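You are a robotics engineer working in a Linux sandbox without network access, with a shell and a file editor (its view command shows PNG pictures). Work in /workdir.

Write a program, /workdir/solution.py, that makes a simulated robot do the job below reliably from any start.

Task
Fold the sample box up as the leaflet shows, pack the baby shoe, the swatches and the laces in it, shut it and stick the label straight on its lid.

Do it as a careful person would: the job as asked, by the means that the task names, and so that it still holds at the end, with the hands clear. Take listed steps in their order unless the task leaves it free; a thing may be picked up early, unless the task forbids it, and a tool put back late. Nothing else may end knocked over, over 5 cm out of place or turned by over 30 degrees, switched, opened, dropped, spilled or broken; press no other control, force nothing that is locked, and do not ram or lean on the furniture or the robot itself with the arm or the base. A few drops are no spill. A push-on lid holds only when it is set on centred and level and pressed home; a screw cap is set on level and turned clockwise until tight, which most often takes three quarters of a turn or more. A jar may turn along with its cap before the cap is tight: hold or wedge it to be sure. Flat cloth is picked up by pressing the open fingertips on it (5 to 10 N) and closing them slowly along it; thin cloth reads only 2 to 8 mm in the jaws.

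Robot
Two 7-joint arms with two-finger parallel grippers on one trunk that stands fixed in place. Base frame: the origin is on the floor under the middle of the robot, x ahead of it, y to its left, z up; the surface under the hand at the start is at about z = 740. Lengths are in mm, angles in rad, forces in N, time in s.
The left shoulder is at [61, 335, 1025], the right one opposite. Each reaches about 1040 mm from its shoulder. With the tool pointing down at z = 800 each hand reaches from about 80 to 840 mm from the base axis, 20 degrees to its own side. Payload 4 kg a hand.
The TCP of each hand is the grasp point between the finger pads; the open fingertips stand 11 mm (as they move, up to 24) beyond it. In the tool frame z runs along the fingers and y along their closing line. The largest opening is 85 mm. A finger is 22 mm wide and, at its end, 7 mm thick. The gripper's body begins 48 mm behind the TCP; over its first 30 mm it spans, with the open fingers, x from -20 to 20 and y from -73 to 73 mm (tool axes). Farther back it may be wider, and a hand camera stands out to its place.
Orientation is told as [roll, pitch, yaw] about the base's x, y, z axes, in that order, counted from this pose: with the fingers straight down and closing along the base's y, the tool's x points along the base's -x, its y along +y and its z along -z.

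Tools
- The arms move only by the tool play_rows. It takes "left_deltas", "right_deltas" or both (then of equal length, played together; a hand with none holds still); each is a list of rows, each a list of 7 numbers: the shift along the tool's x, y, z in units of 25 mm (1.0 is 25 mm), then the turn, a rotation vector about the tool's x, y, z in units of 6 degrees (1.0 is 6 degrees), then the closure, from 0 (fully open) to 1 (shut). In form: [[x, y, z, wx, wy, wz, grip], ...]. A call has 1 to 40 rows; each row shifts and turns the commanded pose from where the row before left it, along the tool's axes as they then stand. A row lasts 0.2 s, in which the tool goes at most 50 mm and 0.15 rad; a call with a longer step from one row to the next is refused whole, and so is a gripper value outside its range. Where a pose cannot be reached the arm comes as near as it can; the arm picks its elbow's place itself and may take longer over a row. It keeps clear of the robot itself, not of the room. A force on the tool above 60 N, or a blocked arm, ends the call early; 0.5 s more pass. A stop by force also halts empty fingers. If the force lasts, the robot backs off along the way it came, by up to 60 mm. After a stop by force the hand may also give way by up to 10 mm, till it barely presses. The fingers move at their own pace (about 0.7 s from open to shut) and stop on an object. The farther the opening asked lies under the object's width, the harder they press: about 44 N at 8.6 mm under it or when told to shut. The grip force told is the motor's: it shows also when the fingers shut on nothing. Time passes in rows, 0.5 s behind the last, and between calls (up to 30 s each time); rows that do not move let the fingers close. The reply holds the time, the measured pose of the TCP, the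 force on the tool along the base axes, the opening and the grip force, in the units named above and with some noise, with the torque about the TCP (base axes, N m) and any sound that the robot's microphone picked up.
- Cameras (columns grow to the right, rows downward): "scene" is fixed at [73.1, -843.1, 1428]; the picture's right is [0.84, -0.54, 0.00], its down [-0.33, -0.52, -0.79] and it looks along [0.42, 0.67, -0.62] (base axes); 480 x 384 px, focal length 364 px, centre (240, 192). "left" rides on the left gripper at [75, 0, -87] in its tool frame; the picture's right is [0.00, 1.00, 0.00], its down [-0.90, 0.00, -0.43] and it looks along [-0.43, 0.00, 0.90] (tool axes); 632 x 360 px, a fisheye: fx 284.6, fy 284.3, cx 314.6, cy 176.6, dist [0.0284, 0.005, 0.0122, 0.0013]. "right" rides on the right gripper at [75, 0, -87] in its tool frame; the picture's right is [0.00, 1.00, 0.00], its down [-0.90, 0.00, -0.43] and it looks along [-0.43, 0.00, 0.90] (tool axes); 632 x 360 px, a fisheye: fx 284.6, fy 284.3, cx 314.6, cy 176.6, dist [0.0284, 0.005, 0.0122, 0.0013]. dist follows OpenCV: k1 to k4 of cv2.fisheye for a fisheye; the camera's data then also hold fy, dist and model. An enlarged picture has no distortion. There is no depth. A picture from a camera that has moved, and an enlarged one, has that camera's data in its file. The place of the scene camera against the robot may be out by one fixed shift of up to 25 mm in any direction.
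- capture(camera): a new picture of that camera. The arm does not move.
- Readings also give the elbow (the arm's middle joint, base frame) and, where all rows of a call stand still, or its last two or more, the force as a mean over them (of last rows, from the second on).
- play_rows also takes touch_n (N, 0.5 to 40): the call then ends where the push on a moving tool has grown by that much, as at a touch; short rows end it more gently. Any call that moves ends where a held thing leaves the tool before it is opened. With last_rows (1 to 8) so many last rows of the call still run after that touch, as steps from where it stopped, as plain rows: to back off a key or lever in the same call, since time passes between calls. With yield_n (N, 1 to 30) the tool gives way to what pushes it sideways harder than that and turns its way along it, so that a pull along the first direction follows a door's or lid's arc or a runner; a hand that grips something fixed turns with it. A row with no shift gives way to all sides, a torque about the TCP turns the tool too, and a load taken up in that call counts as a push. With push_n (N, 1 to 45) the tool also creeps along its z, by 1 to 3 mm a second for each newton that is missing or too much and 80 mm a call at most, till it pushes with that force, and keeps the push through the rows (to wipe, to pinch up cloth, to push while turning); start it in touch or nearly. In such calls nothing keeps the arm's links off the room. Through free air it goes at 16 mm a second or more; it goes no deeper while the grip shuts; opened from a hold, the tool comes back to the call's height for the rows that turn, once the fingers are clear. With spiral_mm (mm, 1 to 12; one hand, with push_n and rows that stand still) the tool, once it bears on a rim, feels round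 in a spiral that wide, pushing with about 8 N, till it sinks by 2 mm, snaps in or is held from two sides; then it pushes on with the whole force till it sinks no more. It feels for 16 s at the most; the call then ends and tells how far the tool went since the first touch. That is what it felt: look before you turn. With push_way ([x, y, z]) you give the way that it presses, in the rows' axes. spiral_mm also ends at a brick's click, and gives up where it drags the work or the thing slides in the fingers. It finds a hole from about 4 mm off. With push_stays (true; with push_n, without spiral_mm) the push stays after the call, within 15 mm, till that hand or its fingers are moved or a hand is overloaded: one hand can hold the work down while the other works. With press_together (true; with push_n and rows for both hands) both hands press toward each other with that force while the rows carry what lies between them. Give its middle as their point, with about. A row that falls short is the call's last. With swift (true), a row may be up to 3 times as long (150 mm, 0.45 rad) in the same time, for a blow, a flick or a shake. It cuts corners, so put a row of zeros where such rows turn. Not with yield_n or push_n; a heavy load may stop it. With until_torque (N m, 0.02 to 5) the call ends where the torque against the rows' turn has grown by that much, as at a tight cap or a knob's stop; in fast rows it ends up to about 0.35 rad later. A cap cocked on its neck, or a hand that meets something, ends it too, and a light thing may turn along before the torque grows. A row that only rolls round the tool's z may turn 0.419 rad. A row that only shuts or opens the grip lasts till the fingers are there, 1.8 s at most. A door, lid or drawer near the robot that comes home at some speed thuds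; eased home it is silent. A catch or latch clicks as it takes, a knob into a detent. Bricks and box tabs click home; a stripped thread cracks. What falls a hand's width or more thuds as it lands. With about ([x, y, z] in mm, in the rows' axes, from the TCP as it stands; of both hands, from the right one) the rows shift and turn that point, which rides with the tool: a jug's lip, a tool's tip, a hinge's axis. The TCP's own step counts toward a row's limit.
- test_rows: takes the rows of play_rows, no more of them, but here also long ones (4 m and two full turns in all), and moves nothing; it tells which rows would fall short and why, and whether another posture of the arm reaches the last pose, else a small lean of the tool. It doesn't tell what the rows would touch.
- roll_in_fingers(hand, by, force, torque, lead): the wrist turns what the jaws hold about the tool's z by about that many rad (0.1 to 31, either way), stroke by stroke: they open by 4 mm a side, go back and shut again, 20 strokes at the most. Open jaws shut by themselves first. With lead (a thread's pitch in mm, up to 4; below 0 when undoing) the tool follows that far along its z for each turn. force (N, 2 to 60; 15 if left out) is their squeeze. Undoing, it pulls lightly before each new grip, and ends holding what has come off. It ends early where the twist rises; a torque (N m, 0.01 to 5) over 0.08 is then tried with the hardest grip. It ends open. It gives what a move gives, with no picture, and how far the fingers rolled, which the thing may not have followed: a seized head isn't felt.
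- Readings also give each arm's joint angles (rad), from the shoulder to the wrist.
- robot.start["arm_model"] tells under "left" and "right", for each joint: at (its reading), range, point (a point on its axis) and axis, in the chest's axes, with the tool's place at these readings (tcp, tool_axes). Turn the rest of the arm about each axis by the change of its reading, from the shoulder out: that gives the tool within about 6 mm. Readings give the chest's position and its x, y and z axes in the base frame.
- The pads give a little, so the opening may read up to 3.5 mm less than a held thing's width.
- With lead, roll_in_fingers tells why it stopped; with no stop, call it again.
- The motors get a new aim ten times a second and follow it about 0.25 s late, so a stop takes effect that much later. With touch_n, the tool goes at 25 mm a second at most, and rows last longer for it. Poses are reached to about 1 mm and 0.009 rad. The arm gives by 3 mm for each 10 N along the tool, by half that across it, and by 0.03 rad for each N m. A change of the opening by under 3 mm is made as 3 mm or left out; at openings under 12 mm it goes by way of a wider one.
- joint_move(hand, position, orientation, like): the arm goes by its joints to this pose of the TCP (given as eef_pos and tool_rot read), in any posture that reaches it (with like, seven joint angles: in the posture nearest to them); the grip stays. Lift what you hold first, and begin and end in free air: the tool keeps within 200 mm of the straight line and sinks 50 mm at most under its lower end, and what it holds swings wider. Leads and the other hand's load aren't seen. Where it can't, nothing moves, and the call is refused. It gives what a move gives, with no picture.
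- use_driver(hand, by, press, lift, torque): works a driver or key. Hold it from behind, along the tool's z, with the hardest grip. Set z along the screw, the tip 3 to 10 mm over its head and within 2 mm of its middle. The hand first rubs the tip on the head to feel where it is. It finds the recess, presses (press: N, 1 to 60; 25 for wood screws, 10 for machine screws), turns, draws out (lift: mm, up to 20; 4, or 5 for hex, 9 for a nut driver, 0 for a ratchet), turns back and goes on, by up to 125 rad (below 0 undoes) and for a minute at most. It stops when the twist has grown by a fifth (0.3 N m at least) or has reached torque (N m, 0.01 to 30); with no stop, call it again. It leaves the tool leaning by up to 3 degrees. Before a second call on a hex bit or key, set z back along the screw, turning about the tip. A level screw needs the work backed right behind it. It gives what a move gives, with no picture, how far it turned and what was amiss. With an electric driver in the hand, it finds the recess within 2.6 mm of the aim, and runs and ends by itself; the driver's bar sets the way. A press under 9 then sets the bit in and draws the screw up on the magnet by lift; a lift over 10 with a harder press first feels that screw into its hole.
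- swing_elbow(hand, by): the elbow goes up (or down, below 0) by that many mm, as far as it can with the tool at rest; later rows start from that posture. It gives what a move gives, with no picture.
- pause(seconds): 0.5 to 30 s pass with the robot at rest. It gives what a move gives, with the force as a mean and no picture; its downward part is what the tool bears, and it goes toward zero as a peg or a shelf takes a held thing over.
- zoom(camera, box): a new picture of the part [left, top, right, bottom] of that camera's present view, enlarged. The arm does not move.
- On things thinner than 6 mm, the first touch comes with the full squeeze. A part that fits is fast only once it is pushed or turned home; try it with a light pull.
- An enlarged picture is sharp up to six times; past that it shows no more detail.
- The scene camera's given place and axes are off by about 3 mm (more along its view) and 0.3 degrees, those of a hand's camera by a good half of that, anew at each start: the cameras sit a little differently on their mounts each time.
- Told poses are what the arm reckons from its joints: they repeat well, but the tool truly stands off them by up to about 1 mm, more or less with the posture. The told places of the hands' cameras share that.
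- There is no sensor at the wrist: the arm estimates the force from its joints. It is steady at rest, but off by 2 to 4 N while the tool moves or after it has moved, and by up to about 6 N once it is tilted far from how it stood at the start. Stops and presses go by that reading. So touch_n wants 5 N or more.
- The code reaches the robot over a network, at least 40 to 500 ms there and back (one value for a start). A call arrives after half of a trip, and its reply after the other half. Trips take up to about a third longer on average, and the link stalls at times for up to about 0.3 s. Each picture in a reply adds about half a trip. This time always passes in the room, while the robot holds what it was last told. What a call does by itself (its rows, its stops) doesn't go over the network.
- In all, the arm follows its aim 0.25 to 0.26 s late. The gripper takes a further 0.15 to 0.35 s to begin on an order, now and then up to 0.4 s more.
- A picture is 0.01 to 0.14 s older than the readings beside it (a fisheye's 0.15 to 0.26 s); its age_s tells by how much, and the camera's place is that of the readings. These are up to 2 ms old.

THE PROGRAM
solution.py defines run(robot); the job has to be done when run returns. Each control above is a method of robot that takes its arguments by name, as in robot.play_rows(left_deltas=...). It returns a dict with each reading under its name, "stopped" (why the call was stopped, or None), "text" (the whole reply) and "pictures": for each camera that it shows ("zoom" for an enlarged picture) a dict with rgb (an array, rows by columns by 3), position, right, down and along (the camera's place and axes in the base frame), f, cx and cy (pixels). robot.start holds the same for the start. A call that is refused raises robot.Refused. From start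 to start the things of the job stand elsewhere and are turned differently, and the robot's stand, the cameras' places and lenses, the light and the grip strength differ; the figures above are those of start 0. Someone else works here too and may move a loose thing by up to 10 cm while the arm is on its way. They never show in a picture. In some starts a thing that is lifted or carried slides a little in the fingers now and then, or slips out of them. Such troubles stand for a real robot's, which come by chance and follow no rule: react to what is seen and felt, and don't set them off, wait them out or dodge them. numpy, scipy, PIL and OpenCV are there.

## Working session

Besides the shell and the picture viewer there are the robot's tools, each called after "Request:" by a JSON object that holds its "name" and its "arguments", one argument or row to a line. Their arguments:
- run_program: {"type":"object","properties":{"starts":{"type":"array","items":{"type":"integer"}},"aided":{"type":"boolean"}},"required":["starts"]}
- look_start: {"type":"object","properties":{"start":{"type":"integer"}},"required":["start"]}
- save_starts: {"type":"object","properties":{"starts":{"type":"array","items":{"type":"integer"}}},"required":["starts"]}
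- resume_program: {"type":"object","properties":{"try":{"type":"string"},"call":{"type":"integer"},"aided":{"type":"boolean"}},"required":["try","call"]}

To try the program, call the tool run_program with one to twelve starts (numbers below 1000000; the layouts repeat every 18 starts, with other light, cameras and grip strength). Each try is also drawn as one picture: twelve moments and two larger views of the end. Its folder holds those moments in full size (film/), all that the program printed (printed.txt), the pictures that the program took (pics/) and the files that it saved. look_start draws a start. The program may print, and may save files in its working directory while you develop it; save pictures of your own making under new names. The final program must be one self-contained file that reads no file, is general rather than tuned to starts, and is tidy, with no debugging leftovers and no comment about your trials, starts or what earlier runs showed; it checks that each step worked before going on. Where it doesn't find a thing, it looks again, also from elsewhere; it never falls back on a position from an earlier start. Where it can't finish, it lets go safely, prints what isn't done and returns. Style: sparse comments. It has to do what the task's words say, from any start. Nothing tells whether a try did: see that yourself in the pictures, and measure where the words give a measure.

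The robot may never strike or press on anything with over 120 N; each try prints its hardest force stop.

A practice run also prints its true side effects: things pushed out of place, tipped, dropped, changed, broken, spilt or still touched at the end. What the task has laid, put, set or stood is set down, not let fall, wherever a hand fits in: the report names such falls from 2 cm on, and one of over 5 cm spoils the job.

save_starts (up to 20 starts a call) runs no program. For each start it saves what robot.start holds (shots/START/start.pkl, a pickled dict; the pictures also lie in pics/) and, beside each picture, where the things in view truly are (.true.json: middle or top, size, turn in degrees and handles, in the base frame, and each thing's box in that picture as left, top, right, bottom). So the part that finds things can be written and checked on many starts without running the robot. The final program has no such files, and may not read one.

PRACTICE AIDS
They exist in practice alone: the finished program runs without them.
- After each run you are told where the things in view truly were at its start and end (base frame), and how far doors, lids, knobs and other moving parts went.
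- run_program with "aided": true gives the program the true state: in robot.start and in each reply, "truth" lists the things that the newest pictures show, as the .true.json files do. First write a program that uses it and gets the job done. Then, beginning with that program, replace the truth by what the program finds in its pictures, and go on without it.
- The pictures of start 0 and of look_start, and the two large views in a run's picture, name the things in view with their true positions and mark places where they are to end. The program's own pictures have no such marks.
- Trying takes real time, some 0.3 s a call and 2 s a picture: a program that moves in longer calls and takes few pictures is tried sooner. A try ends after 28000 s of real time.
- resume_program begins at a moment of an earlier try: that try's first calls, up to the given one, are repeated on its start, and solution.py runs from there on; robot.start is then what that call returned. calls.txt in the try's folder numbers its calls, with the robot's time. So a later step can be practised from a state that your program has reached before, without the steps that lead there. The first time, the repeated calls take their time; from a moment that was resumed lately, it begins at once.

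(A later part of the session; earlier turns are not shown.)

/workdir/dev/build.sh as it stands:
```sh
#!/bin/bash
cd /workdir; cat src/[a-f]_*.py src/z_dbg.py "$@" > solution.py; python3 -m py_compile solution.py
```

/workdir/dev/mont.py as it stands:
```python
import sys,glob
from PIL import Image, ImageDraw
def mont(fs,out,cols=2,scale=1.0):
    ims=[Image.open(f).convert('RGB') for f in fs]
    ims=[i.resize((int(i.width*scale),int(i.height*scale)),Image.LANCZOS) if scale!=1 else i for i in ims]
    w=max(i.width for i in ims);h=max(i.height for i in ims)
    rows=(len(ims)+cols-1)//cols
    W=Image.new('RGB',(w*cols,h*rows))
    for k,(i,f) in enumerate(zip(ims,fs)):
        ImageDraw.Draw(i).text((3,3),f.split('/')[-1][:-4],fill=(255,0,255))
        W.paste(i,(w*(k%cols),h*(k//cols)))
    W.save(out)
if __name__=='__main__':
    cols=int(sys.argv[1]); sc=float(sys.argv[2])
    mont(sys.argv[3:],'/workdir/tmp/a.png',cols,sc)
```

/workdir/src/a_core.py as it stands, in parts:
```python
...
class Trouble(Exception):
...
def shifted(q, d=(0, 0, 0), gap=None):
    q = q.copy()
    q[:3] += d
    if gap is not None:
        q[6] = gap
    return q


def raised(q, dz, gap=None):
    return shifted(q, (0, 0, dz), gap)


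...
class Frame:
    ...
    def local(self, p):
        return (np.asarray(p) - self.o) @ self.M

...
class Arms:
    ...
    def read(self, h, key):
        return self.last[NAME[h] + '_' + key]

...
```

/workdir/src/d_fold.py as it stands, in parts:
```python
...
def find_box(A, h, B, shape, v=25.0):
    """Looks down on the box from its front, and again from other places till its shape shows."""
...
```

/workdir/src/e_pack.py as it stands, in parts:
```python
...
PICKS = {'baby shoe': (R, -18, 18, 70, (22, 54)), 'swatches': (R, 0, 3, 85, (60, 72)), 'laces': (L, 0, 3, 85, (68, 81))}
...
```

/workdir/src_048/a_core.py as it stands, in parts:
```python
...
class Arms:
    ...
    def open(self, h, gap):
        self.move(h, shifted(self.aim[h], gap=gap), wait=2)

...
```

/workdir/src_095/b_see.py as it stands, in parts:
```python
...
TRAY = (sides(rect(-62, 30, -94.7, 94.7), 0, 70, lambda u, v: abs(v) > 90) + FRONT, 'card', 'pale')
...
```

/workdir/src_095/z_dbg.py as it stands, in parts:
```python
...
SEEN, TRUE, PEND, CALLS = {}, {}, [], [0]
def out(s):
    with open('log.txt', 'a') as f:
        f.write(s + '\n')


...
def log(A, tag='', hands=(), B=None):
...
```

```bash
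cd /workdir; cat > dev/ends.py <<'E'
import glob,sys
sys.path.insert(0,'/workdir/dev')
from PIL import Image, ImageDraw
ds=sorted(glob.glob('/workdir/runs/%s_start*'%sys.argv[1]),key=lambda d:int(d.split('start')[1]))
W=Image.new('RGB',(300*6,200*((len(ds)+2)//3)))
for n,d in enumerate(ds):
    p=sorted(glob.glob(d+'/pics/*.png'))
    i=max(k for k,f in enumerate(p) if f.endswith('left.png'))
    j=[k for k,f in enumerate(p[:i]) if f.endswith('left.png') and p[k+1].endswith('right.png') and p[k+2].endswith('right.png')]
    print(d[-9:],len(p),''.join(f.split('_')[-1][0] for f in p),open(d+'/printed.txt').read().strip())
    for k,f in enumerate((p[max(j)+1],p[-1])):
        im=Image.open(f).convert('RGB').crop((190,65,490,265)); ImageDraw.Draw(im).text((3,3),d.split('start')[1],fill=(255,0,255))
        W.paste(im,(300*(2*(n%3)+k),200*(n//3)))
W.resize((W.width*4//5,W.height*4//5),Image.LANCZOS).save('/workdir/tmp/a.png')
E
python3 dev/ends.py 098
```

```text
_start576 34 lrslrlrlrrrrrrlllrrrrrrrlllrrrlrrr 
_start577 34 lrslrlrlrrrrrrlllrrrrrrrlllrrrlrrr 
_start578 34 lrslrlrlrrrrrrlllrrrrrrrlllrrrlrrr 
_start579 34 lrslrlrlrrrrrrlllrrrrrrrlllrrrlrrr 
_start580 34 lrslrlrlrrrrrrlllrrrrrrrlllrrrlrrr 
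_start581 35 lrslrlrlrrrrrrlllrrrrrrrlllrrrlrrrr 
start1008 34 lrslrlrlrrrrrrlllrrrrrrrlllrrrlrrr 
start1009 35 lrslrlrlrrrrrrlllrrrrrrrlllrrrlrrrr 
start1010 34 lrslrlrlrrrrrrlllrrrrrrrlllrrrlrrr 
start1011 34 lrslrlrlrrrrrrlllrrrrrrrlllrrrlrrr 
start1012 34 lrslrlrlrrrrrrlllrrrrrrrlllrrrlrrr 
start1013 35 lrslrlrlrrrrrrlllrrrrrrrlllrrrlrrrr 
```

View /workdir/tmp/a.png

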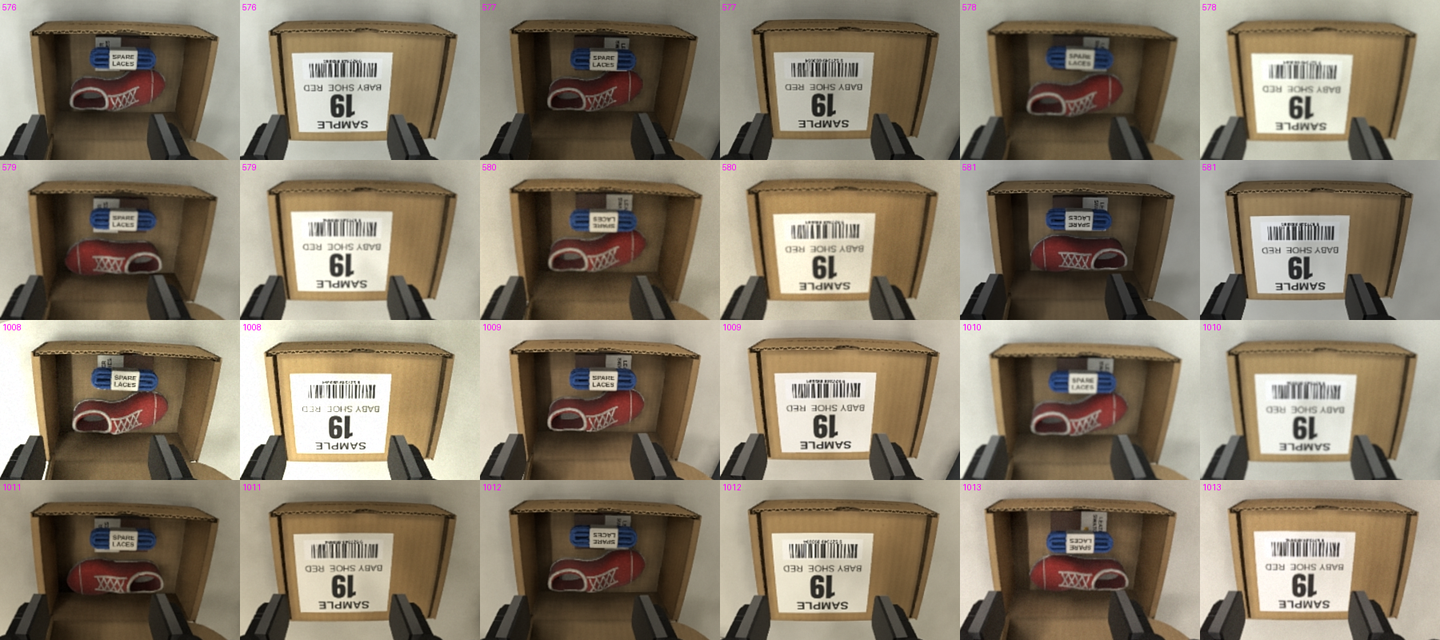

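```bash
cd /workdir; sed -n 20,44p runs/097_start569/calls.txt | tr '\n' ';'; echo; sed -n 196,232p runs/097_start572/calls.txt | tr '\n' ';'; echo; for s in 576 1008 1009; do echo $s; ls runs/098_start$s/pics/*.png | xargs -n1 basename | cut -c1-3 | tr '\n' ' '; awk '{print $4}' runs/098_start$s/calls.txt | sort | uniq -c | tr '\n' ' '; echo; done; python3 dev/mont.py 3 0.6 runs/097_start569/pics/031_right.png runs/097_start569/pics/047_right.png runs/097_start569/film/02_68s.png runs/097_start572/pics/{212_right,225_right,229_right,232_right,242_right,245_right}.png
```

```text
20 43.3 s play_rows;21 46.2 s pause;22 47.7 s play_rows;23 49.1 s pause;24 49.5 s capture;25 51.9 s play_rows;26 53.4 s play_rows;27 55.1 s play_rows;28 59.6 s play_rows;29 61.8 s play_rows;30 63.7 s pause;31 66.3 s play_rows;32 68.5 s play_rows;33 74.5 s play_rows;34 75.9 s pause;35 76.3 s capture;36 77.0 s capture;37 83.0 s play_rows;38 84.4 s pause;39 84.8 s capture;40 85.5 s capture;41 91.8 s play_rows;42 93.2 s pause;43 93.6 s capture;44 94.3 s capture;
196 374.7 s capture;197 376.1 s play_rows;198 377.1 s swing_elbow;199 378.1 s play_rows;200 379.0 s swing_elbow;201 380.6 s play_rows;202 388.6 s play_rows;203 389.8 s pause;204 390.0 s capture;205 390.2 s capture;206 395.3 s play_rows;207 396.4 s pause;208 396.5 s capture;209 398.0 s play_rows;210 400.5 s play_rows;211 402.6 s play_rows;212 403.9 s play_rows;213 411.7 s play_rows;214 417.1 s play_rows;215 418.8 s play_rows;216 420.7 s play_rows;217 428.4 s play_rows;218 429.8 s play_rows;219 432.3 s swing_elbow;220 433.5 s pause;221 433.6 s capture;222 436.2 s play_rows;223 437.4 s play_rows;224 439.7 s play_rows;225 440.8 s pause;226 441.0 s capture;227 444.6 s play_rows;228 446.0 s play_rows;229 447.2 s pause;230 447.3 s capture;231 448.7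 s play_rows;232 451.1 s play_rows;
576
000 000 000 004 005 009 010 015 016 021 029 059 074 108 121 130 161 173 179 182 195 200 204 217 223 227 240 260 288 292 296 309 318 326      31 capture      31 pause     218 play_rows       4 swing_elbow 
1008
000 000 000 004 005 009 010 014 015 020 028 058 074 107 122 130 162 177 183 188 207 215 220 237 242 247 260 279 307 311 316 329 338 346      31 capture       1 joint_move      31 pause     226 play_rows      10 swing_elbow 
1009
000 000 000 004 005 009 010 014 015 020 028 058 074 107 122 130 169 183 187 190 204 208 212 225 231 235 248 268 295 298 303 316 319 328 336      32 capture      32 pause     228 play_rows       1 swing_elbow 
```

View /workdir/tmp/a.png

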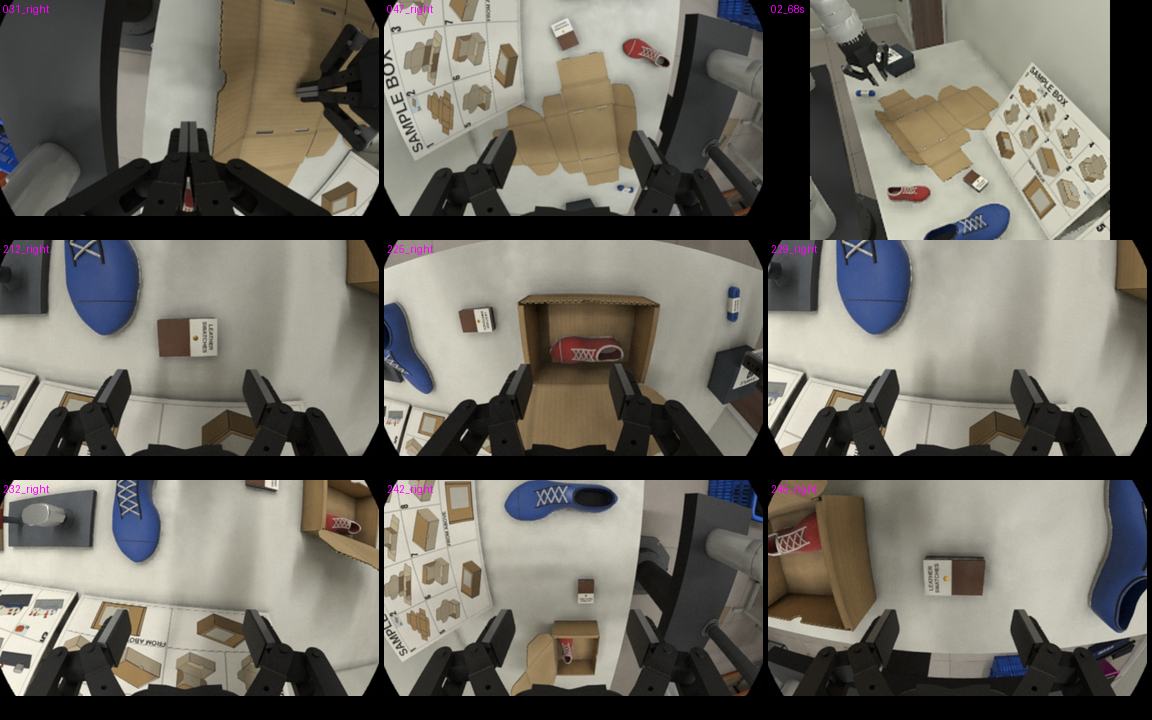

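```bash
cd /workdir; cat > dev/t_drop.py <<'E'


_stow, DROPPED = stow, {}


def stow(A, B, name, toe, lean, w, inside):
    if name not in DROPPED:
        seed = int(abs(A.robot.start['left_eef_pos'][0]) * 10 + abs(A.robot.start['right_eef_pos'][1]) * 10) + len(DROPPED)
        frac = DROPPED[name] = (1.0, 0.9, 0.8, 0.15)[seed % 4]
        real = A.move

        def move(h, *way, **o):
            del A.move
            real(h, *way[:-1], way[-2] + (way[-1] - way[-2]) * frac, **o)
            real(h, shifted(A.aim[h], gap=85), wait=2)
            real(h, raised(A.aim[h], 20, 0), wait=2)
            log(A, 'DROP %s %.2f' % (name, frac), [h], B)
            return False

        A.move = move
    return _stow(A, B, name, toe, lean, w, inside)


def shut_box(A, B):
    B, view = find_box(A, R, B, TRAY)
    for k in PICKS:
        t = TRUE.get(k)
        out('END %s %s' % (k, t and (B.local(t['centre']).round(), t['yaw'], t['tilt'], t['foot_top_z'])))
    raise Trouble('end of test')
E
dev/build.sh dev/t_drop.py
```

```text
(no output)
```

Request:
{"name": "run_program", "arguments": {
  "starts": [564,567,571,574,577,580],
  "aided": true
}}

```text
start 564: the program ran to its end; ended at 502 s after 275 calls; force stops 0; side effects: baby shoe was dropped, not set down; swatches was dropped, not set down; baby shoe was let fall 6 cm into its place; swatches was let fall 8 cm into its place; picture: runs/099_start564/film.png
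truly, at the start (base frame, mm): sample box middle [490.0, -49.0, 741.0], turned -69.0 degrees; baby shoe middle [459.0, -343.0, 762.0], turned 76.0 degrees; sample box inside top [493.0, -48.0, 743.0], turned -69.0 degrees; swatches middle [716.0, -307.0, 748.0], turned 154.0 degrees; laces middle [569.0, 400.0, 749.0], turned 6.0 degrees; label middle [738.0, 260.0, 815.0], turned -95.0 degrees; sample box left back ear middle [537.0, 96.0, 741.0], turned to 0.0 degrees (shut 90.0, open 0.0); sample box left inner wall middle [416.0, 138.0, 741.0], turned to 0.0 degrees (shut 90.0, open 0.0); sample box left wall top middle [430.0, 104.0, 741.0], turned to 0.0 degrees (shut 90.0, open 0.0); sample box left outer wall middle [443.0, 69.0, 741.0], turned to 0.0 degrees (shut 90.0, open 0.0); sample box left lid wing middle [633.0, 122.0, 741.0], turned to 0.0 degrees (shut 90.0, open 0.0); sample box right front ear middle [443.0, -195.0, 741.0], turned to -0.0 degrees (shut 90.0, open 0.0); sample box right wall top middle [550.0, -203.0, 741.0], turned to 0.0 degrees (shut 90.0, open 0.0); sample box right inner wall middle [563.0, -237.0, 741.0], turned to 0.0 degrees (shut 90.0, open 0.0); sample box right outer wall middle [536.0, -168.0, 741.0], turned to 0.0 degrees (shut 90.0, open 0.0); sample box back wall middle [581.0, -14.0, 741.0], turned to -0.0 degrees (shut 90.0, open 0.0)
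truly, at the end (base frame, mm): sample box middle [461.0, 17.0, 741.0], turned -90.0 degrees; baby shoe middle [488.0, 13.0, 765.0], turned -179.0 degrees; sample box inside top [465.0, 17.0, 743.0], turned -90.0 degrees; swatches middle [429.0, -32.0, 751.0], turned -173.0 degrees; laces middle [438.0, 19.0, 764.0], turned 90.0 degrees; label middle [738.0, 260.0, 815.0], turned -95.0 degrees; sample box right lid wing middle [553.0, -90.0, 867.0], turned to -1.3 degrees (shut 90.0, open 0.0); sample box right wall top middle [461.0, -73.0, 810.0], turned to 85.3 degrees (shut 90.0, open 0.0); sample box tuck flap middle [590.0, 17.0, 951.0], turned to 0.3 degrees (shut 90.0, open 0.0); sample box lid middle [552.0, 17.0, 866.0], turned to -23.5 degrees (shut 90.0, open 0.0); sample box left lid wing middle [552.0, 125.0, 867.0], turned to -1.4 degrees (shut 90.0, open 0.0); sample box left wall top middle [460.0, 107.0, 810.0], turned to 79.2 degrees (shut 90.0, open 0.0); sample box right inner wall middle [461.0, -70.0, 777.0], turned to 94.1 degrees (shut 90.0, open 0.0); sample box right outer wall middle [461.0, -77.0, 776.0], turned to 89.6 degrees (shut 90.0, open 0.0); sample box left inner wall middle [460.0, 103.0, 777.0], turned to 100.1 degrees (shut 90.0, open 0.0); sample box left outer wall middle [460.0, 110.0, 776.0], turned to 89.7 degrees (shut 90.0, open 0.0)
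truly, parts that move: sample box left back ear turns from 90 (shut) to 0 (open) degrees: 0 at the start, 0 to 172 on the way, 89.6 at the end; sample box left inner wall turns from 90 (shut) to 0 (open) degrees: 0 at the start, 0 to 135.8 on the way, 100.1 at the end; sample box left wall top turns from 90 (shut) to 0 (open) degrees: 0 at the start, 0 to 86.2 on the way, 79.2 at the end; sample box left outer wall turns from 90 (shut) to 0 (open) degrees: 0 at the start, -0.1 to 90.5 on the way, 89.7 at the end; sample box left lid wing turns from 90 (shut) to 0 (open) degrees: 0 at the start, -1.5 to 0.4 on the way, -1.4 at the end; sample box right front ear turns from 90 (shut) to 0 (open) degrees: -0 at the start, -12.9 to 169.1 on the way, 89.6 at the end; sample box right wall top turns from 90 (shut) to 0 (open) degrees: 0 at the start, 0 to 89.2 on the way, 85.3 at the end; sample box right inner wall turns from 90 (shut) to 0 (open) degrees: 0 at the start, 0 to 134.4 on the way, 94.1 at the end
Stopped: right hand out of reach, approached as far as the arm can: row 1 (row 1: the arm would meet the other arm; short by 30.0 mm and 0.017 rad). Not done: shutting the box, labelling it.

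start 567: the program ran to its end; ended at 534 s after 287 calls; force stops 0; side effects: spare laces was dropped, not set down; laces was let fall 5 cm into its place; picture: runs/099_start567/film.png
truly, at the start (base frame, mm): sample box middle [373.0, 96.0, 741.0], turned -96.0 degrees; baby shoe middle [266.0, -158.0, 762.0], turned 166.0 degrees; sample box inside top [377.0, 95.0, 743.0], turned -96.0 degrees; swatches middle [583.0, -207.0, 748.0], turned -103.0 degrees; laces middle [297.0, 326.0, 749.0], turned 101.0 degrees; label middle [454.0, 423.0, 815.0], turned -95.0 degrees; sample box right lid wing middle [557.0, -31.0, 741.0], turned to 0.0 degrees (shut 90.0, open 0.0); sample box right back ear middle [458.0, -32.0, 741.0], turned to 0.0 degrees (shut 90.0, open 0.0); label feeder middle [491.0, 420.0, 777.0], turned -95.0 degrees; leaflet middle [739.0, -275.0, 873.0], turned -90.0 degrees; sample box right inner wall middle [353.0, -105.0, 741.0], turned to 0.0 degrees (shut 90.0, open 0.0); sample box right wall top middle [357.0, -68.0, 741.0], turned to 0.0 degrees (shut 90.0, open 0.0); sample box left inner wall middle [393.0, 296.0, 741.0], turned to 0.0 degrees (shut 90.0, open 0.0); sample box left wall top middle [390.0, 260.0, 741.0], turned to 0.0 degrees (shut 90.0, open 0.0); sample box right outer wall middle [361.0, -31.0, 741.0], turned to 0.0 degrees (shut 90.0, open 0.0); sample box left back ear middle [481.0, 204.0, 741.0], turned to 0.0 degrees (shut 90.0, open 0.0)
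truly, at the end (base frame, mm): sample box middle [457.0, 57.0, 741.0], turned -90.0 degrees; baby shoe middle [483.0, 55.0, 765.0], turned 3.0 degrees; sample box inside top [461.0, 57.0, 743.0], turned -90.0 degrees; swatches middle [428.0, 58.0, 751.0], turned 0.0 degrees; laces middle [435.0, 84.0, 769.0], turned 95.0 degrees; label middle [454.0, 423.0, 815.0], turned -95.0 degrees; sample box right lid wing middle [548.0, -51.0, 867.0], turned to -1.5 degrees (shut 90.0, open 0.0); sample box right wall top middle [457.0, -33.0, 810.0], turned to 84.5 degrees (shut 90.0, open 0.0); sample box tuck flap middle [586.0, 56.0, 951.0], turned to 0.1 degrees (shut 90.0, open 0.0); sample box lid middle [548.0, 57.0, 867.0], turned to -23.3 degrees (shut 90.0, open 0.0); sample box left lid wing middle [549.0, 164.0, 867.0], turned to -1.4 degrees (shut 90.0, open 0.0); sample box left wall top middle [458.0, 147.0, 810.0], turned to 83.2 degrees (shut 90.0, open 0.0); sample box right inner wall middle [457.0, -29.0, 777.0], turned to 94.9 degrees (shut 90.0, open 0.0); sample box right outer wall middle [457.0, -36.0, 776.0], turned to 89.6 degrees (shut 90.0, open 0.0); sample box left inner wall middle [458.0, 144.0, 777.0], turned to 96.2 degrees (shut 90.0, open 0.0); sample box left outer wall middle [458.0, 151.0, 776.0], turned to 89.6 degrees (shut 90.0, open 0.0)
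truly, parts that move: sample box right lid wing turns from 90 (shut) to 0 (open) degrees: 0 at the start, -1.7 to 0 on the way, -1.5 at the end; sample box right back ear turns from 90 (shut) to 0 (open) degrees: 0 at the start, 0 to 172 on the way, 89.6 at the end; sample box right inner wall turns from 90 (shut) to 0 (open) degrees: 0 at the start, 0 to 134.3 on the way, 94.9 at the end; sample box right wall top turns from 90 (shut) to 0 (open) degrees: 0 at the start, -0.5 to 88.1 on the way, 84.5 at the end; sample box left inner wall turns from 90 (shut) to 0 (open) degrees: 0 at the start, 0 to 136.3 on the way, 96.2 at the end; sample box left wall top turns from 90 (shut) to 0 (open) degrees: 0 at the start, 0 to 87.9 on the way, 83.2 at the end; sample box right outer wall turns from 90 (shut) to 0 (open) degrees: 0 at the start, -1.8 to 90.5 on the way, 89.6 at the end; sample box left back ear turns from 90 (shut) to 0 (open) degrees: 0 at the start, 0 to 172 on the way, 89.6 at the end
Stopped: right hand out of reach, approached as far as the arm can: row 1 (row 1: the arm would meet the other arm; short by 29.0 mm and 0.017 rad). Not done: shutting the box, labelling it.

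start 571: the program ran to its end; ended at 460 s after 251 calls; force stops 0; side effects: baby shoe was dropped, not set down; baby shoe was let fall 9 cm into its place; laces was let fall 2 cm into its place; picture: runs/099_start571/film.png
truly, at the start (base frame, mm): sample box middle [376.0, -65.0, 741.0], turned -94.0 degrees; baby shoe middle [333.0, -393.0, 762.0], turned 62.0 degrees; sample box inside top [380.0, -65.0, 743.0], turned -94.0 degrees; swatches middle [458.0, -433.0, 748.0], turned 109.0 degrees; laces middle [290.0, 190.0, 749.0], turned 91.0 degrees; label middle [482.0, 255.0, 815.0], turned -123.0 degrees; label feeder middle [513.0, 234.0, 777.0], turned -123.0 degrees; sample box left back ear middle [481.0, 46.0, 741.0], turned to 0.0 degrees (shut 90.0, open 0.0); sample box left inner wall middle [391.0, 136.0, 741.0], turned to 0.0 degrees (shut 90.0, open 0.0); sample box left lid wing middle [579.0, 27.0, 741.0], turned to 0.0 degrees (shut 90.0, open 0.0); sample box left wall top middle [388.0, 99.0, 741.0], turned to 0.0 degrees (shut 90.0, open 0.0); sample box left outer wall middle [385.0, 62.0, 741.0], turned to 0.0 degrees (shut 90.0, open 0.0); sample box back wall middle [474.0, -72.0, 741.0], turned to -0.0 degrees (shut 90.0, open 0.0); sample box lid middle [570.0, -80.0, 741.0], turned to -0.0 degrees (shut 90.0, open 0.0); sample box right back ear middle [463.0, -191.0, 741.0], turned to 0.0 degrees (shut 90.0, open 0.0); sample box right inner wall middle [361.0, -266.0, 741.0], turned to 0.0 degrees (shut 90.0, open 0.0)
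truly, at the end (base frame, mm): sample box middle [457.0, -92.0, 741.0], turned -93.0 degrees; baby shoe middle [488.0, -97.0, 765.0], turned -180.0 degrees; sample box inside top [461.0, -92.0, 743.0], turned -93.0 degrees; swatches middle [429.0, -90.0, 751.0], turned 177.0 degrees; laces middle [434.0, -42.0, 789.0], turned 87.0 degrees; label middle [482.0, 255.0, 815.0], turned -123.0 degrees; sample box right lid wing middle [543.0, -205.0, 867.0], turned to -1.3 degrees (shut 90.0, open 0.0); sample box right wall top middle [452.0, -182.0, 810.0], turned to 85.7 degrees (shut 90.0, open 0.0); sample box tuck flap middle [587.0, -100.0, 950.0], turned to 0.4 degrees (shut 90.0, open 0.0); sample box lid middle [548.0, -97.0, 866.0], turned to -24.1 degrees (shut 90.0, open 0.0); sample box left lid wing middle [555.0, 10.0, 867.0], turned to -1.4 degrees (shut 90.0, open 0.0); sample box left wall top middle [463.0, -2.0, 810.0], turned to 81.7 degrees (shut 90.0, open 0.0); sample box right inner wall middle [453.0, -178.0, 777.0], turned to 93.7 degrees (shut 90.0, open 0.0); sample box right outer wall middle [452.0, -185.0, 776.0], turned to 89.6 degrees (shut 90.0, open 0.0); sample box left inner wall middle [462.0, -6.0, 777.0], turned to 97.6 degrees (shut 90.0, open 0.0); sample box left outer wall middle [463.0, 1.0, 776.0], turned to 89.6 degrees (shut 90.0, open 0.0)
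truly, parts that move: sample box left back ear turns from 90 (shut) to 0 (open) degrees: 0 at the start, -0.6 to 172 on the way, 89.6 at the end; sample box left inner wall turns from 90 (shut) to 0 (open) degrees: 0 at the start, 0 to 137 on the way, 97.6 at the end; sample box left lid wing turns from 90 (shut) to 0 (open) degrees: 0 at the start, -1.5 to 0.5 on the way, -1.4 at the end; sample box left wall top turns from 90 (shut) to 0 (open) degrees: 0 at the start, 0 to 88.7 on the way, 81.7 at the end; sample box left outer wall turns from 90 (shut) to 0 (open) degrees: 0 at the start, -0.1 to 90.5 on the way, 89.6 at the end; sample box back wall turns from 90 (shut) to 0 (open) degrees: -0 at the start, -0.7 to 134.6 on the way, 89.2 at the end; sample box lid turns from 90 (shut) to 0 (open) degrees: -0 at the start, -48.7 to 6.4 on the way, -24.1 at the end; sample box right back ear turns from 90 (shut) to 0 (open) degrees: 0 at the start, -0.6 to 171.7 on the way, 89.6 at the end
Stopped: right hand out of reach, approached as far as the arm can: row 1 (row 1: the arm would meet the other arm; short by 31.0 mm and 0.017 rad). Not done: shutting the box, labelling it.

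start 574: the program ran to its end; ended at 551 s after 274 calls; force stops 0; side effects: swatches was dropped, not set down; swatches was let fall 7 cm into its place; picture: runs/099_start574/film.png
truly, at the start (base frame, mm): sample box middle [439.0, 88.0, 741.0], turned -99.0 degrees; baby shoe middle [424.0, -257.0, 762.0], turned 57.0 degrees; sample box inside top [443.0, 88.0, 743.0], turned -99.0 degrees; swatches middle [594.0, -205.0, 748.0], turned -57.0 degrees; laces middle [503.0, 417.0, 749.0], turned -94.0 degrees; label middle [643.0, 293.0, 815.0], turned -97.0 degrees; sample box left inner wall middle [472.0, 287.0, 741.0], turned to 0.0 degrees (shut 90.0, open 0.0); label feeder middle [679.0, 289.0, 777.0], turned -97.0 degrees; sample box left wall top middle [466.0, 251.0, 741.0], turned to 0.0 degrees (shut 90.0, open 0.0); sample box left outer wall middle [460.0, 214.0, 741.0], turned to 0.0 degrees (shut 90.0, open 0.0); sample box left back ear middle [554.0, 190.0, 741.0], turned to 0.0 degrees (shut 90.0, open 0.0); sample box right inner wall middle [406.0, -111.0, 741.0], turned to 0.0 degrees (shut 90.0, open 0.0); sample box left front ear middle [363.0, 221.0, 741.0], turned to -0.0 degrees (shut 90.0, open 0.0); sample box right wall top middle [412.0, -74.0, 741.0], turned to 0.0 degrees (shut 90.0, open 0.0); sample box left lid wing middle [649.0, 162.0, 741.0], turned to 0.0 degrees (shut 90.0, open 0.0); sample box right outer wall middle [418.0, -38.0, 741.0], turned to 0.0 degrees (shut 90.0, open 0.0)
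truly, at the end (base frame, mm): sample box middle [410.0, 96.0, 741.0], turned -87.0 degrees; baby shoe middle [441.0, 91.0, 765.0], turned -176.0 degrees; sample box inside top [414.0, 96.0, 743.0], turned -87.0 degrees; swatches middle [383.0, 44.0, 751.0], turned 0.0 degrees; laces middle [384.0, 97.0, 763.0], turned -87.0 degrees; label middle [643.0, 293.0, 815.0], turned -97.0 degrees; sample box right lid wing middle [507.0, -7.0, 867.0], turned to -1.3 degrees (shut 90.0, open 0.0); sample box right wall top middle [415.0, 6.0, 810.0], turned to 81.1 degrees (shut 90.0, open 0.0); sample box tuck flap middle [538.0, 103.0, 951.0], turned to 0.1 degrees (shut 90.0, open 0.0); sample box lid middle [500.0, 101.0, 866.0], turned to -23.5 degrees (shut 90.0, open 0.0); sample box left lid wing middle [496.0, 208.0, 867.0], turned to -1.4 degrees (shut 90.0, open 0.0); sample box left wall top middle [405.0, 186.0, 810.0], turned to 80.1 degrees (shut 90.0, open 0.0); sample box right inner wall middle [414.0, 10.0, 777.0], turned to 98.2 degrees (shut 90.0, open 0.0); sample box right outer wall middle [415.0, 2.0, 776.0], turned to 89.7 degrees (shut 90.0, open 0.0); sample box left inner wall middle [405.0, 182.0, 777.0], turned to 99.2 degrees (shut 90.0, open 0.0); sample box left outer wall middle [405.0, 189.0, 776.0], turned to 89.7 degrees (shut 90.0, open 0.0)
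truly, parts that move: sample box left inner wall turns from 90 (shut) to 0 (open) degrees: 0 at the start, 0 to 135.1 on the way, 99.2 at the end; sample box left wall top turns from 90 (shut) to 0 (open) degrees: 0 at the start, 0 to 86.8 on the way, 80.1 at the end; sample box left outer wall turns from 90 (shut) to 0 (open) degrees: 0 at the start, -0.1 to 90.5 on the way, 89.7 at the end; sample box left back ear turns from 90 (shut) to 0 (open) degrees: 0 at the start, 0 to 172 on the way, 89.6 at the end; sample box right inner wall turns from 90 (shut) to 0 (open) degrees: 0 at the start, 0 to 135.1 on the way, 98.2 at the end; sample box left front ear turns from 90 (shut) to 0 (open) degrees: -0 at the start, -1.2 to 171.6 on the way, 89.6 at the end; sample box right wall top turns from 90 (shut) to 0 (open) degrees: 0 at the start, -0.3 to 87.9 on the way, 81.1 at the end; sample box left lid wing turns from 90 (shut) to 0 (open) degrees: 0 at the start, -1.5 to 0.4 on the way, -1.4 at the end
Stopped: right hand out of reach, approached as far as the arm can: row 1 (row 1: the arm would meet the other arm; short by 32.0 mm and 0.017 rad). Not done: shutting the box, labelling it.
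The hands could not be drawn back: stopped in row 4 (right hand): the arm was blocked (hand on the other arm); the commanded pose is now the measured one.

start 577: the program ran to its end; ended at 403 s after 239 calls; force stops 0; side effects: baby shoe was dropped, not set down; swatches was dropped, not set down; spare laces was dropped, not set down; baby shoe was let fall 8 cm into its place; swatches was let fall 9 cm into its place; laces was let fall 5 cm into its place; picture: runs/099_start577/film.png
truly, at the start (base frame, mm): sample box middle [467.0, 71.0, 741.0], turned -92.0 degrees; baby shoe middle [435.0, -240.0, 762.0], turned 10.0 degrees; sample box inside top [471.0, 70.0, 743.0], turned -92.0 degrees; swatches middle [554.0, -246.0, 748.0], turned -8.0 degrees; laces middle [346.0, 261.0, 749.0], turned 169.0 degrees; label middle [607.0, 314.0, 815.0], turned -95.0 degrees; label feeder middle [644.0, 311.0, 777.0], turned -95.0 degrees; sample box left inner wall middle [474.0, 272.0, 741.0], turned to 0.0 degrees (shut 90.0, open 0.0); sample box right inner wall middle [459.0, -131.0, 741.0], turned to 0.0 degrees (shut 90.0, open 0.0); sample box left wall top middle [473.0, 235.0, 741.0], turned to 0.0 degrees (shut 90.0, open 0.0); sample box right wall top middle [461.0, -94.0, 741.0], turned to 0.0 degrees (shut 90.0, open 0.0); sample box left back ear middle [568.0, 186.0, 741.0], turned to 0.0 degrees (shut 90.0, open 0.0); sample box left outer wall middle [472.0, 198.0, 741.0], turned to 0.0 degrees (shut 90.0, open 0.0); sample box right outer wall middle [462.0, -57.0, 741.0], turned to 0.0 degrees (shut 90.0, open 0.0); sample box right back ear middle [559.0, -52.0, 741.0], turned to 0.0 degrees (shut 90.0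, open 0.0); football boot middle [483.0, -408.0, 775.0], turned 90.0 degrees
truly, at the end (base frame, mm): sample box middle [495.0, 23.0, 741.0], turned -91.0 degrees; baby shoe middle [519.0, 20.0, 765.0], turned 2.0 degrees; sample box inside top [499.0, 23.0, 743.0], turned -91.0 degrees; swatches middle [466.0, -2.0, 751.0], turned -7.0 degrees; laces middle [475.0, 72.0, 772.0], turned 89.0 degrees; label middle [607.0, 314.0, 815.0], turned -95.0 degrees; sample box right lid wing middle [587.0, -86.0, 866.0], turned to -4.1 degrees (shut 90.0, open 0.0); sample box right wall top middle [494.0, -68.0, 810.0], turned to 82.8 degrees (shut 90.0, open 0.0); sample box tuck flap middle [626.0, 21.0, 950.0], turned to 0.2 degrees (shut 90.0, open 0.0); sample box lid middle [587.0, 22.0, 866.0], turned to -24.3 degrees (shut 90.0, open 0.0); sample box left lid wing middle [589.0, 129.0, 867.0], turned to -1.3 degrees (shut 90.0, open 0.0); sample box left wall top middle [496.0, 113.0, 810.0], turned to 79.9 degrees (shut 90.0, open 0.0); sample box right inner wall middle [494.0, -64.0, 777.0], turned to 96.6 degrees (shut 90.0, open 0.0); sample box right outer wall middle [494.0, -71.0, 776.0], turned to 89.6 degrees (shut 90.0, open 0.0); sample box left inner wall middle [496.0, 109.0, 777.0], turned to 99.4 degrees (shut 90.0, open 0.0); sample box left outer wall middle [496.0, 116.0, 776.0], turned to 89.7 degrees (shut 90.0, open 0.0)
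truly, parts that move: sample box left inner wall turns from 90 (shut) to 0 (open) degrees: 0 at the start, 0 to 135.6 on the way, 99.4 at the end; sample box right inner wall turns from 90 (shut) to 0 (open) degrees: 0 at the start, 0 to 130.6 on the way, 96.6 at the end; sample box left wall top turns from 90 (shut) to 0 (open) degrees: 0 at the start, 0 to 86.8 on the way, 79.9 at the end; sample box right wall top turns from 90 (shut) to 0 (open) degrees: 0 at the start, -0.3 to 84.8 on the way, 82.8 at the end; sample box left back ear turns from 90 (shut) to 0 (open) degrees: 0 at the start, 0 to 172 on the way, 89.6 at the end; sample box left outer wall turns from 90 (shut) to 0 (open) degrees: 0 at the start, -0.1 to 90.5 on the way, 89.7 at the end; sample box right outer wall turns from 90 (shut) to 0 (open) degrees: 0 at the start, -1.7 to 90.4 on the way, 89.6 at the end; sample box right back ear turns from 90 (shut) to 0 (open) degrees: 0 at the start, 0 to 172 on the way, 89.6 at the end
Stopped: right hand out of reach, approached as far as the arm can: row 1 (row 1: the arm would meet the other arm; short by 35.0 mm and 0.017 rad). Not done: shutting the box, labelling it.

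start 580: the program ran to its end; ended at 508 s after 271 calls; force stops 0; side effects: swatches was dropped, not set down; spare laces was dropped, not set down; swatches was let fall 8 cm into its place; laces was let fall 7 cm into its place; picture: runs/099_start580/film.png
truly, at the start (base frame, mm): sample box middle [404.0, -1.0, 741.0], turned -58.0 degrees; baby shoe middle [358.0, -312.0, 762.0], turned -43.0 degrees; sample box inside top [407.0, 1.0, 743.0], turned -58.0 degrees; swatches middle [500.0, -304.0, 748.0], turned -75.0 degrees; laces middle [352.0, 358.0, 749.0], turned 72.0 degrees; label middle [502.0, 319.0, 815.0], turned -71.0 degrees; sample box right inner wall middle [510.0, -172.0, 741.0], turned to 0.0 degrees (shut 90.0, open 0.0); sample box right wall top middle [491.0, -141.0, 741.0], turned to 0.0 degrees (shut 90.0, open 0.0); sample box right outer wall middle [471.0, -109.0, 741.0], turned to 0.0 degrees (shut 90.0, open 0.0); sample box left lid wing middle [513.0, 193.0, 741.0], turned to 0.0 degrees (shut 90.0, open 0.0); sample box right back ear middle [549.0, -51.0, 741.0], turned to 0.0 degrees (shut 90.0, open 0.0); label feeder middle [537.0, 331.0, 777.0], turned -71.0 degrees; sample box left back ear middle [424.0, 151.0, 741.0], turned to 0.0 degrees (shut 90.0, open 0.0); sample box right front ear middle [384.0, -153.0, 741.0], turned to -0.0 degrees (shut 90.0, open 0.0); sample box lid middle [569.0, 102.0, 741.0], turned to -0.0 degrees (shut 90.0, open 0.0); sample box back wall middle [488.0, 51.0, 741.0], turned to -0.0 degrees (shut 90.0, open 0.0)
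truly, at the end (base frame, mm): sample box middle [467.0, -23.0, 741.0], turned -90.0 degrees; baby shoe middle [498.0, -18.0, 765.0], turned -173.0 degrees; sample box inside top [471.0, -23.0, 743.0], turned -90.0 degrees; swatches middle [439.0, -21.0, 751.0], turned -1.0 degrees; laces middle [442.0, 1.0, 769.0], turned -89.0 degrees; label middle [502.0, 319.0, 815.0], turned -71.0 degrees; sample box right lid wing middle [560.0, -130.0, 866.0], turned to -3.3 degrees (shut 90.0, open 0.0); sample box right wall top middle [467.0, -113.0, 810.0], turned to 81.8 degrees (shut 90.0, open 0.0); sample box tuck flap middle [597.0, -22.0, 950.0], turned to 0.4 degrees (shut 90.0, open 0.0); sample box lid middle [558.0, -23.0, 866.0], turned to -24.0 degrees (shut 90.0, open 0.0); sample box left lid wing middle [559.0, 85.0, 867.0], turned to -1.3 degrees (shut 90.0, open 0.0); sample box left wall top middle [467.0, 68.0, 810.0], turned to 84.9 degrees (shut 90.0, open 0.0); sample box right inner wall middle [467.0, -109.0, 777.0], turned to 97.5 degrees (shut 90.0, open 0.0); sample box right outer wall middle [467.0, -116.0, 776.0], turned to 89.6 degrees (shut 90.0, open 0.0); sample box left inner wall middle [467.0, 64.0, 777.0], turned to 94.5 degrees (shut 90.0, open 0.0); sample box front wall middle [403.0, -23.0, 775.0], turned to 89.3 degrees (shut 90.0, open 0.0)
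truly, parts that move: sample box right inner wall turns from 90 (shut) to 0 (open) degrees: 0 at the start, 0 to 133.8 on the way, 97.5 at the end; sample box right wall top turns from 90 (shut) to 0 (open) degrees: 0 at the start, -0.4 to 83.3 on the way, 81.8 at the end; sample box right outer wall turns from 90 (shut) to 0 (open) degrees: 0 at the start, -1.9 to 90.5 on the way, 89.6 at the end; sample box left lid wing turns from 90 (shut) to 0 (open) degrees: 0 at the start, -1.4 to 0.5 on the way, -1.3 at the end; sample box right back ear turns from 90 (shut) to 0 (open) degrees: 0 at the start, 0 to 172 on the way, 89.6 at the end; sample box left back ear turns from 90 (shut) to 0 (open) degrees: 0 at the start, 0 to 171.3 on the way, 89.6 at the end; sample box right front ear turns from 90 (shut) to 0 (open) degrees: -0 at the start, -10.2 to 168.6 on the way, 89.6 at the end; sample box lid turns from 90 (shut) to 0 (open) degrees: -0 at the start, -48.2 to 5 on the way, -24 at the end
Stopped: right hand out of reach, approached as far as the arm can: row 1 (row 1: the arm would meet the other arm; short by 35.0 mm and 0.017 rad). Not done: shutting the box, labelling it.
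```

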